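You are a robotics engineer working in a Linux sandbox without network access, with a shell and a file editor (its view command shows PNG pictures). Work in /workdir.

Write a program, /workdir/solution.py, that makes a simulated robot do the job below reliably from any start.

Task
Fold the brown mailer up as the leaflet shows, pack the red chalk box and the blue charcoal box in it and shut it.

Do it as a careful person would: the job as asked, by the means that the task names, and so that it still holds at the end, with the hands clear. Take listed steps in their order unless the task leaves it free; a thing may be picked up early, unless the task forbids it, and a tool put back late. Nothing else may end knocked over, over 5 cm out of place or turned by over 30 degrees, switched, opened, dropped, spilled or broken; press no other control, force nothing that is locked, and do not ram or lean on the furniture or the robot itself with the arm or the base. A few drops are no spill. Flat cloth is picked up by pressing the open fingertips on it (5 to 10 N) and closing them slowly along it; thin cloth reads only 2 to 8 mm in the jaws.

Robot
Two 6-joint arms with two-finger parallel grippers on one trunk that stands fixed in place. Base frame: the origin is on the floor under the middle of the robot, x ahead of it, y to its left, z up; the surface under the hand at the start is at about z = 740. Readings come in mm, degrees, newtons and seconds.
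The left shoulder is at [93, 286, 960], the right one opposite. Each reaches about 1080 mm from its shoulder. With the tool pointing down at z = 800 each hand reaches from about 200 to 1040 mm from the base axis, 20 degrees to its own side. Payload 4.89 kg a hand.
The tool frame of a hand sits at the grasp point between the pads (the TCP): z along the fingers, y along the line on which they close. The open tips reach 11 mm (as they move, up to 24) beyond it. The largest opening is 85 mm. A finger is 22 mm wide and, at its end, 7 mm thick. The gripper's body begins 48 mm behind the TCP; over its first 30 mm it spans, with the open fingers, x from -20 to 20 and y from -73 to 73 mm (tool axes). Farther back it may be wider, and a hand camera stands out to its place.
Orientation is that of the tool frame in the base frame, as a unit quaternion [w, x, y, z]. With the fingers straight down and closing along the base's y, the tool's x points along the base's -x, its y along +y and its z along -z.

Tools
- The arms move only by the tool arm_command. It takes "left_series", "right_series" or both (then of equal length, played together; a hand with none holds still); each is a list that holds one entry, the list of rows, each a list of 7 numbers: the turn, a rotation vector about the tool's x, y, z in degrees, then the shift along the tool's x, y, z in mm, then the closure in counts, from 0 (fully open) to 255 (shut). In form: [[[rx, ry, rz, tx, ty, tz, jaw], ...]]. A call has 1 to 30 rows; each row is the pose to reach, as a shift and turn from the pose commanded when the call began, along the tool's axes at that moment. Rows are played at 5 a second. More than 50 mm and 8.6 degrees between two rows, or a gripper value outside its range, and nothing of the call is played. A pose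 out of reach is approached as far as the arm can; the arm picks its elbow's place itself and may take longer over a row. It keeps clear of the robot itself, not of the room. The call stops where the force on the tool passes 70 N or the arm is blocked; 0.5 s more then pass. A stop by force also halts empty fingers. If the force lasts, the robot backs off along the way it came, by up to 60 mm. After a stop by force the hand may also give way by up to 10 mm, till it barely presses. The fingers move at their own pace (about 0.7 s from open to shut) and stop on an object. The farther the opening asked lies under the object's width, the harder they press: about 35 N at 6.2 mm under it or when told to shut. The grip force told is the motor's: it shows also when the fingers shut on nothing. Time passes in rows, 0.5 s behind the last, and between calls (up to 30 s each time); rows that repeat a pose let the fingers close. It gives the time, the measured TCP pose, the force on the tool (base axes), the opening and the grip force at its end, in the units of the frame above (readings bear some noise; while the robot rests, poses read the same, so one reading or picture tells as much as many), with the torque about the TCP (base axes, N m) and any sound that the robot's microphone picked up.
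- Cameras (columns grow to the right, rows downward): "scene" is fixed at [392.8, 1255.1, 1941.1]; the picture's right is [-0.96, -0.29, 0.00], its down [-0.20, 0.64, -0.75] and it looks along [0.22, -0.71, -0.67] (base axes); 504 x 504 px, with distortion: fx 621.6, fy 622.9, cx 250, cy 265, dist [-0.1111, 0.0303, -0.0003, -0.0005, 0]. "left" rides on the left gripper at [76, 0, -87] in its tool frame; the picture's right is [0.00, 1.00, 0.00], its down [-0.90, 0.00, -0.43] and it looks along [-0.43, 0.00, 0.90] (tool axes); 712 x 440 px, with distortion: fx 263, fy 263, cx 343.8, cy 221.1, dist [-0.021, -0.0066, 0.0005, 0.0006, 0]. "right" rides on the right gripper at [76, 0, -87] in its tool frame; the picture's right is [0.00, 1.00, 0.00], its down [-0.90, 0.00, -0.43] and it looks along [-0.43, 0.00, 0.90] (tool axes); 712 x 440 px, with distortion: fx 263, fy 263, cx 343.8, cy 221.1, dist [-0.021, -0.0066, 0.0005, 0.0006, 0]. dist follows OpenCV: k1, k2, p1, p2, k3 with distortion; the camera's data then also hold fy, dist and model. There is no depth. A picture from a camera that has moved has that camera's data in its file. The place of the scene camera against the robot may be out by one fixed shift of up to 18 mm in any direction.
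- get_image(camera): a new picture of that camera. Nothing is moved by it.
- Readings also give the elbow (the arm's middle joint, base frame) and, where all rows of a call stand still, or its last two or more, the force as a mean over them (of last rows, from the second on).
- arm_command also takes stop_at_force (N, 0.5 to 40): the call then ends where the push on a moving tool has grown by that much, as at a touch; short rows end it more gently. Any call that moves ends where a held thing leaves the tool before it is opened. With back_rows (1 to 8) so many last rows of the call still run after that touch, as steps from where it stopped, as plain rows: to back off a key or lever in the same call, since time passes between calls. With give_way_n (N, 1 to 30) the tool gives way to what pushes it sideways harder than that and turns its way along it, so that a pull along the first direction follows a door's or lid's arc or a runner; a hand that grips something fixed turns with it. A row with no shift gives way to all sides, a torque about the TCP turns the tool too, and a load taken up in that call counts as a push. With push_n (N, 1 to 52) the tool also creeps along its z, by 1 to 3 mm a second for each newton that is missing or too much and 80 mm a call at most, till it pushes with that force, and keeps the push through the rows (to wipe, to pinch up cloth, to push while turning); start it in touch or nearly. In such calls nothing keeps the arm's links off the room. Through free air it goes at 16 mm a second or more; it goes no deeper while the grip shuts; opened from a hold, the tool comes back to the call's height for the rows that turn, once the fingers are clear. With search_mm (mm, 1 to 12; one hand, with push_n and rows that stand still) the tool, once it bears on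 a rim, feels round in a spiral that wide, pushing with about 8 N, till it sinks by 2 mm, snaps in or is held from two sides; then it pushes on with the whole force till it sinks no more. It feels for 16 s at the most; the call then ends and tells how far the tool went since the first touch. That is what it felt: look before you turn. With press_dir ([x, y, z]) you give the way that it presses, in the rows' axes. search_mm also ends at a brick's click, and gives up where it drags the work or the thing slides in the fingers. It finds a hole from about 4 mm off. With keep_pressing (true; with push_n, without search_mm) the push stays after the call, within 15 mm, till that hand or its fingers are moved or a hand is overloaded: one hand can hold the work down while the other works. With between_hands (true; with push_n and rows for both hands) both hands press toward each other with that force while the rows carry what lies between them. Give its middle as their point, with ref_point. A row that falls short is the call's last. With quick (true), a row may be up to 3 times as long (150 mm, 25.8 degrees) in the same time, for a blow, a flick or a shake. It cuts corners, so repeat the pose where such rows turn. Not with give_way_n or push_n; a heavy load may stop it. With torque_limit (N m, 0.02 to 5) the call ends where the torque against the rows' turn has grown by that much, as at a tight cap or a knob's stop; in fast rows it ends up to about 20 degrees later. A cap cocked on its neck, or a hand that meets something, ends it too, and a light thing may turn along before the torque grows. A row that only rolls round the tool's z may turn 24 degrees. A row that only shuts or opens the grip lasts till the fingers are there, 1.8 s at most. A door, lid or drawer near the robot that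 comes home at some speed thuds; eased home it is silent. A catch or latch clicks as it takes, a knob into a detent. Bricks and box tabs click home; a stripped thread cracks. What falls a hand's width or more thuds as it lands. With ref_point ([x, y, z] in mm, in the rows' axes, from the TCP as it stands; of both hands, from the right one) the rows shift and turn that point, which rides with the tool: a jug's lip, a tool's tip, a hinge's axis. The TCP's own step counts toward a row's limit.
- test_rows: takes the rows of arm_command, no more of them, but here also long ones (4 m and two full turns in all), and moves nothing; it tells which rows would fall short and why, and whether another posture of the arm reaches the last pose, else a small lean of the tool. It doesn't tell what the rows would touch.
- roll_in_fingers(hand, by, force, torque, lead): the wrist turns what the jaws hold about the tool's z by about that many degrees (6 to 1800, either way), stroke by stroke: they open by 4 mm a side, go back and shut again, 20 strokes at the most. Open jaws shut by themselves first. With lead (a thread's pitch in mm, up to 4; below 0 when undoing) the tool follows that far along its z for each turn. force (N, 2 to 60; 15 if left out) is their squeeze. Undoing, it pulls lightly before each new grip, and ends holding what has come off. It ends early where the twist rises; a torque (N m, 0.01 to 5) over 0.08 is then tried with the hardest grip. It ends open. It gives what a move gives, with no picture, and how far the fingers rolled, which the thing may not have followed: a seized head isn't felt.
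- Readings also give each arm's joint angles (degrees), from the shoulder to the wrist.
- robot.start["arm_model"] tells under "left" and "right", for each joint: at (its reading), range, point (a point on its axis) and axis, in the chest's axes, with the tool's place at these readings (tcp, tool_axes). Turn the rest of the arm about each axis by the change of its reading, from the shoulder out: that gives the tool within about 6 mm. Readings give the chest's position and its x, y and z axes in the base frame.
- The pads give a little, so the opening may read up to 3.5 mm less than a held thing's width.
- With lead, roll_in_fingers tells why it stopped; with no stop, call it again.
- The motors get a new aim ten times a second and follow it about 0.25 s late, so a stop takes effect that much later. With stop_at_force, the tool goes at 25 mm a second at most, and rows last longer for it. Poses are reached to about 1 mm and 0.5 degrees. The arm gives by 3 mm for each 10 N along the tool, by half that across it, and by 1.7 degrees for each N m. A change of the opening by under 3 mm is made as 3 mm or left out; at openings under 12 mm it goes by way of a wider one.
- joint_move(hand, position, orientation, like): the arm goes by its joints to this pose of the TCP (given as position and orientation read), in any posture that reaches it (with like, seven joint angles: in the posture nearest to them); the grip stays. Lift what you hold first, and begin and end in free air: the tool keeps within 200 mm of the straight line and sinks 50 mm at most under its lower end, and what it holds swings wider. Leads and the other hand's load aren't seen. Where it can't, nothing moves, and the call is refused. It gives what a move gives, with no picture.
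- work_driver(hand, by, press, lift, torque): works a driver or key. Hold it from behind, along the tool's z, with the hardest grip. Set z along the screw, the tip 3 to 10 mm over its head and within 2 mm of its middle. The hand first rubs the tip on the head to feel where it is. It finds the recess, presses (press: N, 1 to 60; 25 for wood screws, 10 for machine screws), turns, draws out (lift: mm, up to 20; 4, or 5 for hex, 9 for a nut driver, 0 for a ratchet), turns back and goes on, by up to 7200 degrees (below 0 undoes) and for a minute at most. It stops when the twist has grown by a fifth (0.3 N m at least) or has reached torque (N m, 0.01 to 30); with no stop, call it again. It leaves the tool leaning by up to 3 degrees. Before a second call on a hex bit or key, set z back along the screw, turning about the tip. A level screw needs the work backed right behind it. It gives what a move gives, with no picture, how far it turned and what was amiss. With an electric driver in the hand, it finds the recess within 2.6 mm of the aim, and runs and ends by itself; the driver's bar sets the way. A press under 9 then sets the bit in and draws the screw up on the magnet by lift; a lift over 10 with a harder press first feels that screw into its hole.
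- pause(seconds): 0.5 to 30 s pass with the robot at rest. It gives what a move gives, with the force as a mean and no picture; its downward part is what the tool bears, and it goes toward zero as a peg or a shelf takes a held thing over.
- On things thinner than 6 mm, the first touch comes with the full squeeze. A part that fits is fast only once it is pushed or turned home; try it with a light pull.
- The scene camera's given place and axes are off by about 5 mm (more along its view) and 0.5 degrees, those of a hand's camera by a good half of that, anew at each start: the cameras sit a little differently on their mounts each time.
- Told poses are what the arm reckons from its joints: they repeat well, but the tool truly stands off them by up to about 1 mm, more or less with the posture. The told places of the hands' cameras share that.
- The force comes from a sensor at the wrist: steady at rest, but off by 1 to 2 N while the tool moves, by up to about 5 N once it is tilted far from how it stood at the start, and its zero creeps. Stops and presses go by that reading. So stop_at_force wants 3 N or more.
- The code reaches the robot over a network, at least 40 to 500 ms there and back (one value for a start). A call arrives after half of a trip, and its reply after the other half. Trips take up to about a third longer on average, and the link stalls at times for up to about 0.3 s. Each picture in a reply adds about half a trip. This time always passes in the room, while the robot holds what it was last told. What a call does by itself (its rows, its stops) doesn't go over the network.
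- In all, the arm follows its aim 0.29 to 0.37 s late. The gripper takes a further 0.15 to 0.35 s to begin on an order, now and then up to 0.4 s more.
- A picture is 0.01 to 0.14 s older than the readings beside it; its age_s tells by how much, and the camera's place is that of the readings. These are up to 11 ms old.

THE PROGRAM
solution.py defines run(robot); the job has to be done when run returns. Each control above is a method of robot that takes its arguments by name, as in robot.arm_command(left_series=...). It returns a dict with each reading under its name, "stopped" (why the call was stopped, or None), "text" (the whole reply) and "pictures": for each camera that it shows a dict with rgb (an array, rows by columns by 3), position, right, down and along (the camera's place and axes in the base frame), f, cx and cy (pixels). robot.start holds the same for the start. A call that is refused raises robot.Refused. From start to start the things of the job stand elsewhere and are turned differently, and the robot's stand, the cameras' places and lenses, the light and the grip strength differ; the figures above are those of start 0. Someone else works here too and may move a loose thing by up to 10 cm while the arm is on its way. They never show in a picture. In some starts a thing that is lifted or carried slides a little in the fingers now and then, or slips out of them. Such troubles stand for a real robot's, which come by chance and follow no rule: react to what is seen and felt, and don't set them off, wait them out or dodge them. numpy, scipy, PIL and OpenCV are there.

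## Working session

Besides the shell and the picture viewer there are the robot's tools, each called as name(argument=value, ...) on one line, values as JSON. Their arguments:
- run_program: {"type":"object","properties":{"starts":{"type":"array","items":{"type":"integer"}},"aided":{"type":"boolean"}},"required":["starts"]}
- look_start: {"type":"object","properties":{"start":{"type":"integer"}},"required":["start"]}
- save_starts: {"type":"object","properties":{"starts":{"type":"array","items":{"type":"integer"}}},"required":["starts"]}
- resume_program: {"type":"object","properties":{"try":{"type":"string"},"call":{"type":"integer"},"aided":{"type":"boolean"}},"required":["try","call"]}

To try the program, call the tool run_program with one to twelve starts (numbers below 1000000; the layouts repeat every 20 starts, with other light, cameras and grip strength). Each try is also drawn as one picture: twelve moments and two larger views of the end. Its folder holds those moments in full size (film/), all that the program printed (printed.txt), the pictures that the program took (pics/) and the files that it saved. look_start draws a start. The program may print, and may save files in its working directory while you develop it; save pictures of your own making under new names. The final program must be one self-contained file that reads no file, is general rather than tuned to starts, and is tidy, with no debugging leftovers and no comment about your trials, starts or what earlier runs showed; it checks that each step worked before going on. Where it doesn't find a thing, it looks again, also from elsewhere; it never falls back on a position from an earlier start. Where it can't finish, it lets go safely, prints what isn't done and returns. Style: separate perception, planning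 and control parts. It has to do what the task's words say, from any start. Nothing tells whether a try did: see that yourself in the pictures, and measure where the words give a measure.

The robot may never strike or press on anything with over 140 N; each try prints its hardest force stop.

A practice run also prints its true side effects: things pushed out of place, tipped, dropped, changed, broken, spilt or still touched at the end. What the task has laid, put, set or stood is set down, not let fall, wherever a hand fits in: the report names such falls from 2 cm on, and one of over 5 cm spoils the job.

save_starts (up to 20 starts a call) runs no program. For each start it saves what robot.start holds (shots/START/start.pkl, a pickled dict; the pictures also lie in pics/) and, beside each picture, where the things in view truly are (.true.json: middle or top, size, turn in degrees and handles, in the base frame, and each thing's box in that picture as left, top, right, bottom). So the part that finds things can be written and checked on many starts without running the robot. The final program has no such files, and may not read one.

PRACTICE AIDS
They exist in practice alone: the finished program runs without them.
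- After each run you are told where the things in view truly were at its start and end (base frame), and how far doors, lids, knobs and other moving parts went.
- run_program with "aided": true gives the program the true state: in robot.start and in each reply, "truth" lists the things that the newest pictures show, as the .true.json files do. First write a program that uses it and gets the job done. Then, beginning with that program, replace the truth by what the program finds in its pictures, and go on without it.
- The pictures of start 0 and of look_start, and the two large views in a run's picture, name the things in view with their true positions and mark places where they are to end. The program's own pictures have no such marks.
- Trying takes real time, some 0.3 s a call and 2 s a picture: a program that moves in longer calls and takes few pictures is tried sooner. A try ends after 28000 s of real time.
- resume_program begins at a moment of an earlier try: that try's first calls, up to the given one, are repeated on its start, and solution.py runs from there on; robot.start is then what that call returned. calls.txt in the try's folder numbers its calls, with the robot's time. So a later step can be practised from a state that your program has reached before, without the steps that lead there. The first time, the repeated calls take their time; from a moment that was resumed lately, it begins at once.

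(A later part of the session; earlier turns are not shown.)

```bash
cd /workdir && ls && wc -l src/*.py
```

```text
__pycache__
build.py
clr.py
data.py
dev.py
dry.py
dry2.py
dryrun.py
ed.py
evalsee.py
geo.py
lg.sh
lib.py
lint.py
mailer.py
mont.py
pics
runs
setup_.py
shots
slip.py
solution.py
src
start0
steps.py
stress.py
t.py
tmp
whole.py
  196 src/a_model.py
  181 src/b_see.py
  457 src/c_plan.py
  235 src/d_control.py
  486 src/e_job.py
 1555 total
```

```bash
cd /workdir && cat src/e_job.py
```

```text
# =============================================================================
# The job
# =============================================================================

LEAST_SPRING = 0.4          # a bent panel pushes back at least so hard


class Job:
    def __init__(self, robot):
        self.arms = Arms(robot)
        self.hands = self.arms.hands
        self.right, self.left = self.hands[RIGHT], self.hands[LEFT]
        self.table = TABLE_HEIGHT
        self.blank, self.boxes, self.work = None, {}, None
        self.tray_holder = None

    def steps(self):
        return [("find the things", self.survey),
                ("find the table's edge", self.feel_table),
                ("bring the blank to the edge", self.place_blank),
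                ("fold the back wall up", self.fold_back_wall),
                ("fold the front wall up", self.fold_front_wall),
                ("fold the ears in", self.fold_ears),
                ("fold the side walls up", self.raise_sides),
                ("roll the inner walls down", self.roll_sides),
                ("fold the lid's wings", self.fold_wings),
                ("fold the tuck flap", self.fold_tuck_flap),
                ("pack the blue charcoal box", lambda: self.pack(BLUE, first=True)),
                ("pack the red chalk box", lambda: self.pack(RED, first=False)),
                ("shut the lid", self.shut_lid)]

    def work_at(self, frame):
        self.work = frame
        for side, hand in self.hands.items():
            hand.frame = frame.seen_by(side)

    # --- Finding things ---

    def survey(self):
        blank, boxes = None, {}
        for index in range(len(vantage_points(RIGHT))):
            self.arms.move_both(lambda side: [vantage_points(side)[index]], base=True, dwell=2)
            pictures = [hand.picture() for hand in self.hands.values()]
            blank = blank or locate_blank(pictures, self.table)
            for box in (BLUE, RED):
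                boxes[box] = boxes.get(box) or locate_box(pictures, box, self.table)
            if blank and all(boxes.values()):
                self.blank, self.boxes = blank, boxes
                return
        raise Unfinished("the flat mailer or a box is nowhere to be seen")

    def search_box(self, hand, box):
        for pose in vantage_points(hand.side):
            hand.move(pose, base=True, dwell=2)
            if place := locate_box([hand.picture()], box, self.table):
                return place
        raise Unfinished(f"the {box.name} is nowhere to be seen")

    def feel_table(self):
        right, left = (self.feel_edge(hand) for hand in (self.right, self.left))
        self.table = (right[2] + left[2]) / 2
        edge = Frame(right + (left - right) * right[1] / (right[1] - left[1]),
                     bearing(right - left))
        self.work_at(edge.shifted(0, OVERHANG_AT, 0))

    def feel_edge(self, hand):
        """A point of the table's front edge, by a touch on its front and one on its top."""
        x, y = probing_lane(hand.side, self.blank, self.boxes)

        def at(x, z):
            return Pose((x, y, self.table + z), DOWN)

        hand.move(at(x, 160), base=True)
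        for x in x - np.arange(TRIES + 1) * 50:
            hand.move(at(x, 40), at(x, 18), base=True, dwell=1)
            if not hand.feel(at(x, -14), force=5, base=True):
                break
            hand.back_off(0, 0, 30)
        x = hand.probe(at(x + 260, -14), speed=4)[0] + FINGER_HALF_WIDTH
        hand.move(at(x - 25, -14), at(x - 25, 12), at(x + 15, 12), base=True, dwell=2)
        z = hand.probe(at(x + 15, -14), speed=1.5)[2]
        hand.move(at(x + 15, 160), base=True)
        return vec(x, y, z)

    # --- Placing the blank ---

    def place_blank(self):
        for doubt in range(2 * TRIES):
            route = blank_route(self.blank._replace(origin=vec(*self.blank.origin[:2], self.table)),
                                self.work)
            if self.clear_room(route):
                continue
            if self.slide_blank(first_stage(route)) and self.blank_is_at(self.work, 6 + doubt):
                return
            self.survey()
        raise Unfinished("the blank does not stay at the edge")

    def blank_is_at(self, place, tolerance):
        seen = refined_blank([hand.picture() for hand in self.hands.values()], place)
        return bool(seen) and same_place(seen, place, tolerance, 3)

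    def clear_room(self, route):
        """Put aside what is in the way; tells whether anything was."""
        room = working_room(route, self.work)
        in_the_way = [box for box, place in self.boxes.items()
                      if clearance(box_rim(box, place), room) < 15]
        for box in in_the_way:
            hand = self.hand_for(box)
            goal = parking_place(box, hand.side, self.work, room)
            try:
                start = self.pick(hand, box)
                end = box_grasp(box, goal, hand.side, GRIP_DEPTH).opened(hand.gap)
                hand.move(*carry_path(start, end)[:-1], base=True, speed=25, dwell=1)
                self.set_down(hand)
            except Slipped:
                self.lose_box(hand)
        if in_the_way:
            self.survey()
        return bool(in_the_way)

    def slide_blank(self, route):
        """Tells whether the blank was taken hold of; how far it has come is still to be seen."""
        clamp, start = Clamp(route, self.work), route[0]

        def at(frames, play=0.0, lift=0.0):
            return lambda side: [clamp.pose(side, frame, play, lift) for frame in frames]

        self.arms.move_both(at([start], 12, 130), base=True, dwell=2)
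        if not self.blank_is_at(start, 9):
            return False
        self.arms.move_both(at([start], 12, 20), base=True, dwell=1)
        landed_on_something = self.arms.feel_both(at([start], 12, 1.5), 5, base=True)
        if landed_on_something:
            self.arms.move_both(at([start], 12, 130), base=True)
            return False
        self.arms.move_both(lambda side: at([start], 12)(side) + at([start])(side), base=True,
                            speed=4, dwell=1)
        with suppress(Blocked):
            self.arms.move_both(at(route), base=True, dwell=3)
        end = clamp.reached(self.right.base_pose)
        self.arms.move_both(at([end], 6, 1), base=True, speed=3)
        self.arms.move_both(at([end], 6, 130), base=True, dwell=2)
        return True

    # --- Folding the tray ---

    def fold(self, hand, panel, stroke, strength=np.linalg.norm):
        attempt(f"bend the {panel}", lambda: strength(hand.stroke(stroke)) > LEAST_SPRING)

    def fold_in_grip(self, hand, panel, stroke):
        def gripped():
            hand.move(*stroke.approach)
            hand.move(stroke.approach[-1].opened(0), dwell=7)
            if abs(hand.width - CARD) < 2:
                return True
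            hand.move(*stroke.approach[::-1])

        attempt(f"grip the {panel}", gripped)
        hand.stroke(stroke._replace(approach=[]))

    def fold_back_wall(self):
        """Pressing the overhanging front wall down tips the lid up, and a finger gets under it."""
        def bent():
            self.arms.move_both(BEFORE_SEESAW.get, dwell=3)
            free = self.right.resting_force()
            self.left.move(SEESAW_DOWN, speed=6, dwell=1)
            self.right.move(BELOW_WING, speed=15)
            self.left.move(HOLD_FROM_FRONT.approach[0], speed=15)
            with self.left.holding(HOLD_FROM_FRONT):
                return np.linalg.norm(self.right.stroke(back_wall_stroke(), free)) > LEAST_SPRING

        self.arms.move_both(lambda side: [Pose((200, -50, 200), UPRIGHT)])
        attempt("bend the back wall", bent)

    def fold_front_wall(self):
        with self.left.holding(HOLD_FROM_ABOVE):
            self.fold(self.right, "front wall", front_wall_stroke())
        self.square_tray(self.right, LOOSE_FRONT_GRIP)
        self.right.move(REST)

    def fold_ears(self):
        for hand, holder in ((self.right, self.left), (self.left, self.right)):
            with holder.holding(HOLD_BASE):
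                for end in (-1, 1):
                    self.fold(hand, f"{hand.name} ears", ear_stroke(end))
            if holder is self.left:
                holder.move(REST)

    def raise_sides(self):
        """The crease along the top of each is bent first, while its outer wall can be held flat."""
        for hand, holder in ((self.left, self.right), (self.right, self.left)):
            with holder.holding(HOLD_FAR_PANEL):
                self.fold(hand, f"{hand.name} inner wall", side_stroke(TOP_HINGE, 95))
            with holder.holding(HOLD_BASE):
                if hand is self.right:
                    hand.move(*nudge_path(), speed=25)
                self.fold(hand, f"{hand.name} outer wall", side_stroke(SIDE_HINGE, 90))
            if holder is self.right:
                holder.move(REST)

    def roll_sides(self):
        with self.left.holding(HOLD_BASE):
            self.roll(self.right)
        self.work_at(self.work.shifted(0, TRAY_SHIFT, 0))
        self.right.move(WALL_GRIP, speed=10, dwell=2)
        self.latch(self.right, self.left)
        self.left.move(Pose((180, -10, 140), PINCH))
        self.roll(self.left)
        self.let_go_of_wall(self.right)
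        self.latch(self.left, self.right)
        self.right.move(REST)
        self.tray_holder = self.left
        self.square_tray(self.right, FRONT_GRIP)

    def roll(self, hand):
        self.arms.clicks = 0
        for poses, speed in roll_legs():
            hand.move(*poses, speed=speed)
        self.pinch_wall(hand, WALL_GRIP)

    def pinch_wall(self, hand, grip):
        hand.move(grip, dwell=8)
        if not -1.6 < hand.width - SIDE_WALL_THICKNESS < 4:
            raise Unfinished(f"the {hand.name} double wall is not between the fingers")

    def latch(self, hand, thumb):
        """The thumb bears on the wall's top while the pinch strokes the inner wall down, lets it
        sink and shuts again, which sends the tab into its slot."""
        def clicked():
            with thumb.holding(HOLD_FAR_WALL):
                hand.move(WALL_GRIP.shifted(0, 0, -11), speed=1.5, dwell=2)
                hand.grip(14, dwell=8)
                hand.move(WALL_GRIP.opened(14), speed=6)
                hand.move(WALL_GRIP, dwell=8)
            self.pinch_wall(hand, WALL_GRIP)
            return self.arms.clicks

        attempt(f"press the {hand.name} tab into its slot", clicked, tries=2 * TRIES)

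    def let_go_of_wall(self, hand):
        hand.grip(ABOVE_WALL.gap, dwell=4)
        hand.move(ABOVE_WALL)

    def hold_tray(self, hand):
        """Pass the tray to this hand; the other lets go only then."""
        if self.tray_holder is not hand:
            hand.move(REST, ABOVE_WALL)
            hand.move(WALL_HOLD.opened(ABOVE_WALL.gap), speed=25)
            self.pinch_wall(hand, WALL_HOLD)
            self.let_go_of_wall(self.tray_holder)
            self.tray_holder.move(REST)
            self.tray_holder = hand

    def move_tray(self, place):
        """Slide the tray, in its holder's pinch, to this place."""
        self.work_at(place)
        self.tray_holder.move(WALL_HOLD, speed=7, dwell=2)

    def square_tray(self, hand, grip):
        """A pinch of the front wall sets the tray square and in its place along the side walls."""
        holder, around = self.tray_holder, grip.opened(32)
        way = [around._replace(tip=tip) for tip in ((80, -52, 132), (*grip.tip[:2], 82), grip.tip)]
        hand.move(*way, speed=30)
        if holder:
            holder.grip(17, dwell=4)
            holder.move(WALL_HOLD.opened(17), speed=10)
        hand.move(grip, dwell=8)
        found = abs(hand.width - CARD) < 2
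        hand.move(around, dwell=3)
        if holder:
            self.pinch_wall(holder, WALL_HOLD)
        hand.move(*way[::-1], speed=30)
        if not found:
            raise Unfinished("the front wall is not where it should be")

    # --- Preparing the lid ---

    def fold_wings(self):
        """A push on a stiff wing may bend the lid instead, so its crease is broken in a grip."""
        for side in (RIGHT, LEFT):
            hand, wing = self.hands[side], f"{SIDE_NAME[side]} lid wing"
            self.hold_tray(self.hands[-side])
            hand.move(REST)
            self.fold_in_grip(hand, wing, wing_twist())
            self.fold(hand, wing, wing_stroke(), strength=lambda force: force @ -Y)

    def fold_tuck_flap(self):
        self.fold_in_grip(self.left, "tuck flap", tuck_stroke())

    # --- Boxes ---

    def hand_for(self, box):
        return self.left if self.boxes[box].origin[1] > self.work.origin[1] else self.right

    def pick(self, hand, box):
        """Take the box by its top; gives the pose (base frame) in which it was taken."""
        for _ in range(2 * TRIES):
            grasp = box_grasp(box, self.boxes[box], hand.side, GRIP_DEPTH)
            hand.move(grasp.shifted(0, 0, 190), grasp.shifted(0, 0, 110), base=True, dwell=2)
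            place = locate_box([hand.picture()], box, self.table)
            if not (place and same_place(place, self.boxes[box], 25, 25, period=180)):
                self.boxes[box] = place or self.search_box(hand, box)
                continue
            self.boxes[box] = place
            grasp = box_grasp(box, place, hand.side, GRIP_DEPTH)
            hand.move(grasp.shifted(0, 0, 35), base=True, speed=25, dwell=2)
            if not hand.feel(grasp, force=6, base=True):
                if self.grips(hand, box):
                    hand.carrying = box
                    return hand.base_pose
                hand.move(grasp, base=True, dwell=4)
            hand.move(grasp.shifted(0, 0, 60), base=True)
        raise Unfinished(f"the {box.name} can't be gripped")

    def grips(self, hand, box):
        hand.move(hand.base_pose.opened(box.width - 3.5), base=True, dwell=8)
        return abs(hand.width - box.width + 1) < 2 and hand.reading("gripper_force") > 3

    def set_down(self, hand):
        box, (x, y, _) = hand.carrying, hand.base_pose.tip
        hand.feel(hand.base_pose._replace(tip=vec(x, y, self.table + box.height - GRIP_DEPTH)),
                  force=4, speed=3, base=True)
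        hand.carrying = None
        hand.grip(box.width + 16)
        hand.move(hand.base_pose.shifted(0, 0, 120), base=True)

    def lose_box(self, hand):
        hand.carrying = None
        hand.move(hand.base_pose.shifted(0, 0, 80), base=True)

    def pack(self, box, first):
        slot, home = slot_for(box, first), self.work

        def put_in():
            hand = self.hand_for(box)
            self.hold_tray(self.hands[-hand.side])
            try:
                self.insert(hand, box, slot)
            except Slipped:
                self.lose_box(hand)
                self.free_fallen_box(hand, box, home)
                self.roll_flat(hand, box)
            return self.seen_in_tray(hand, box)

        attempt(f"put the {box.name} in", put_in, tries=2 * TRIES)
        self.move_tray(home)
        hand = self.hands[-self.tray_holder.side]
        if first:
            attempt(f"lay the {box.name} flat", lambda: self.settle(hand, box, 5, front=-21),
                    tries=2 * TRIES)
            self.push_back(hand, box, slot)
        attempt(f"lay the {box.name} flat", lambda: self.settle(hand, box, slot.y), tries=2 * TRIES)

    def seen_in_tray(self, hand, box):
        hand.move(VIEW, dwell=2)
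        place = locate_box([hand.picture()], box, self.table + CARD)
        return place if place and between_walls(place, self.work) else None

    def insert(self, hand, box, slot):
        """A box that meets something on its way in is taken back to the table."""
        start = self.pick(hand, box)
        beside, *over = map(hand.frame.pose_to_base, way_over_wall(slot, hand.gap))
        way = [*carry_path(start, beside), *over]
        hand.move(*way, base=True, speed=35, dwell=2)
        hand.feel(Pose(slot.tip, ACROSS, hand.gap), force=6)
        if hand.pose.tip[2] > slot.tip[2] + 12:
            hand.move(*way[::-1], base=True, speed=35, dwell=1)
            self.set_down(hand)
            return
        hand.carrying = None
        hand.grip(box.width + 4)
        hand.move(way[-1].opened(hand.gap), base=True, speed=15)

    def free_fallen_box(self, hand, box, home):
        """It may lean on the tray's wall. The tray is drawn away from under one that is outside,
        and one that is inside is taken out; then the tray sweeps a gap for the fingers."""
        def drawn_back(by):
            return home.shifted(-hand.side * by, 0, 0)

        self.move_tray(drawn_back(130))
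        around, outside, clear, *_ = way_off_wall(box.width + 30)
        hand.move(clear, outside, dwell=3)
        hand.feel(around, force=5)
        if self.grips(hand, box):
            *way, end = way_off_wall(hand.gap)[1:]
            hand.move(*way, speed=20)
            hand.feel(end, force=15)
            hand.grip(box.width + 16)
        hand.move(hand.pose.shifted(62, 0, 88), speed=15)
        hand.move(Pose((280, -14, 150), ACROSS))
        self.move_tray(home)
        self.move_tray(drawn_back(40))

    def roll_flat(self, hand, box):
        """A box that stands on its narrow side, in the tray or beside it, is rolled over."""
        for view in (VIEW.shifted(220, 0, 0), VIEW):
            hand.move(view, dwell=2)
            if place := locate_on_side([hand.picture()], box, self.table + CARD / 2):
                x, y, _ = hand.frame.to_local(place.origin)
                across = place.matrix[:, 1] @ hand.frame.matrix
                if self.feel_top(hand, max(x, 8), y) > box.width - 5:
                    hand.drag(*across * np.copysign(28, across[1] * (8 - y)))
                hand.back_off(0, 0, 70, speed=20)

    def feel_top(self, hand, x, y):
        """The height of what lies at this spot, where the shut fingers stay in touch."""
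        hand.move(in_tray(y, CARRY_HEIGHT, x), in_tray(y, 56, x), dwell=3)
        hand.feel(in_tray(y, 16, x), force=3, speed=3)
        return hand.frame.to_local(hand.touch_point)[2]

    def push_back(self, hand, box, slot):
        hand.move(in_tray(-27, CARRY_HEIGHT), in_tray(-27, 30), speed=20, dwell=2)
        end = slot.y - box.width / 2 - FINGER_THICKNESS
        if not hand.feel(in_tray(-27, 16), force=5, speed=4):
            hand.move(in_tray(-18, 14), in_tray(end, 14), speed=4, dwell=2)
            hand.move(in_tray(end - 3, 26), speed=6)
        hand.move(in_tray(0, 44), in_tray(0, CARRY_HEIGHT), speed=10)

    def settle(self, hand, box, goal_y, **limits):
        """Tells whether the box is seen in its place and felt to lie flat; if it isn't, it is
        slid that way by its top."""
        place = self.seen_in_tray(hand, box)
        if not place:
            return False
        x, y, _ = hand.frame.to_local(place.origin)
        spot_x, spot_y = np.clip(x + 10, 8, 50), np.clip(y + 6, -18, 20)
        flat = self.feel_top(hand, spot_x, spot_y) < CARD + box.height + 4
        settled = flat and lies_in_tray(box, place, self.work, **limits)
        if not settled:
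            shift_y = goal_y - y if flat else min(goal_y - y, -20)
            hand.drag(-x, max(shift_y, -27 - spot_y), 0)
        hand.back_off(0, 0, 25)
        hand.move(in_tray(0, CARRY_HEIGHT))
        return settled

    # --- Shutting ---

    def shut_lid(self):
        holder = self.tray_holder
        hand = self.hands[-holder.side]
        self.square_tray(hand, FRONT_GRIP)
        self.let_go_of_wall(holder)
        holder.move(REST)
        with holder.holding(HOLD_NEAR_WALL):
            if not (self.tuck_lid_in(hand, OPEN_LID) or self.tuck_lid_in(hand, AJAR_LID)):
                raise Unfinished("the lid does not stay shut")
        self.arms.move_both(lambda side: [REST.shifted(0, 0, 60)])

    def tuck_lid_in(self, hand, start):
        """Tells whether the lid went all the way down and does not follow the finger up."""
        approach, swing = lid_swing()
        hand.move(*approach)
        hand.move(*swing, speed=12)
        hand.move(*lid_tucking(start), speed=5, dwell=2)
        hand.press(12, dwell=20)
        down = hand.frame.to_local(hand.touch_point)[2] < WALL_HEIGHT + 1
        hand.back_off(0, 0, 9, speed=3)
        following = hand.resting_force(12)
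        hand.move(hand.pose.shifted(0, 0, 110), dwell=3)
        return down and (following - hand.resting_force())[2] < 2 * LEAST_SPRING

    def stand_clear(self):
        """Set down what is carried, let go, and raise both hands."""
        troubles = Unfinished, Slipped, self.arms.robot.Refused
        for hand in self.hands.values():
            with suppress(*troubles):
                if hand.carrying:
                    self.set_down(hand)
                elif hand.width > hand.gap + 1:
                    hand.grip(min(hand.width + 16, FULL_GAP))
        with suppress(*troubles):
            self.arms.feel_both(lambda side: [self.hands[side].base_pose.shifted(0, 0, 120)],
                                force=40, base=True)


def run(robot):
    job = Job(robot)
    steps = job.steps()
    for index, (_, step) in enumerate(steps):
        try:
            step()
        except (Unfinished, robot.Refused) as trouble:
            print(f"Stopped: {trouble}. Not done: {', '.join(name for name, _ in steps[index:])}.")
            job.stand_clear()
            return
    print("The mailer is folded, packed and shut.")
```

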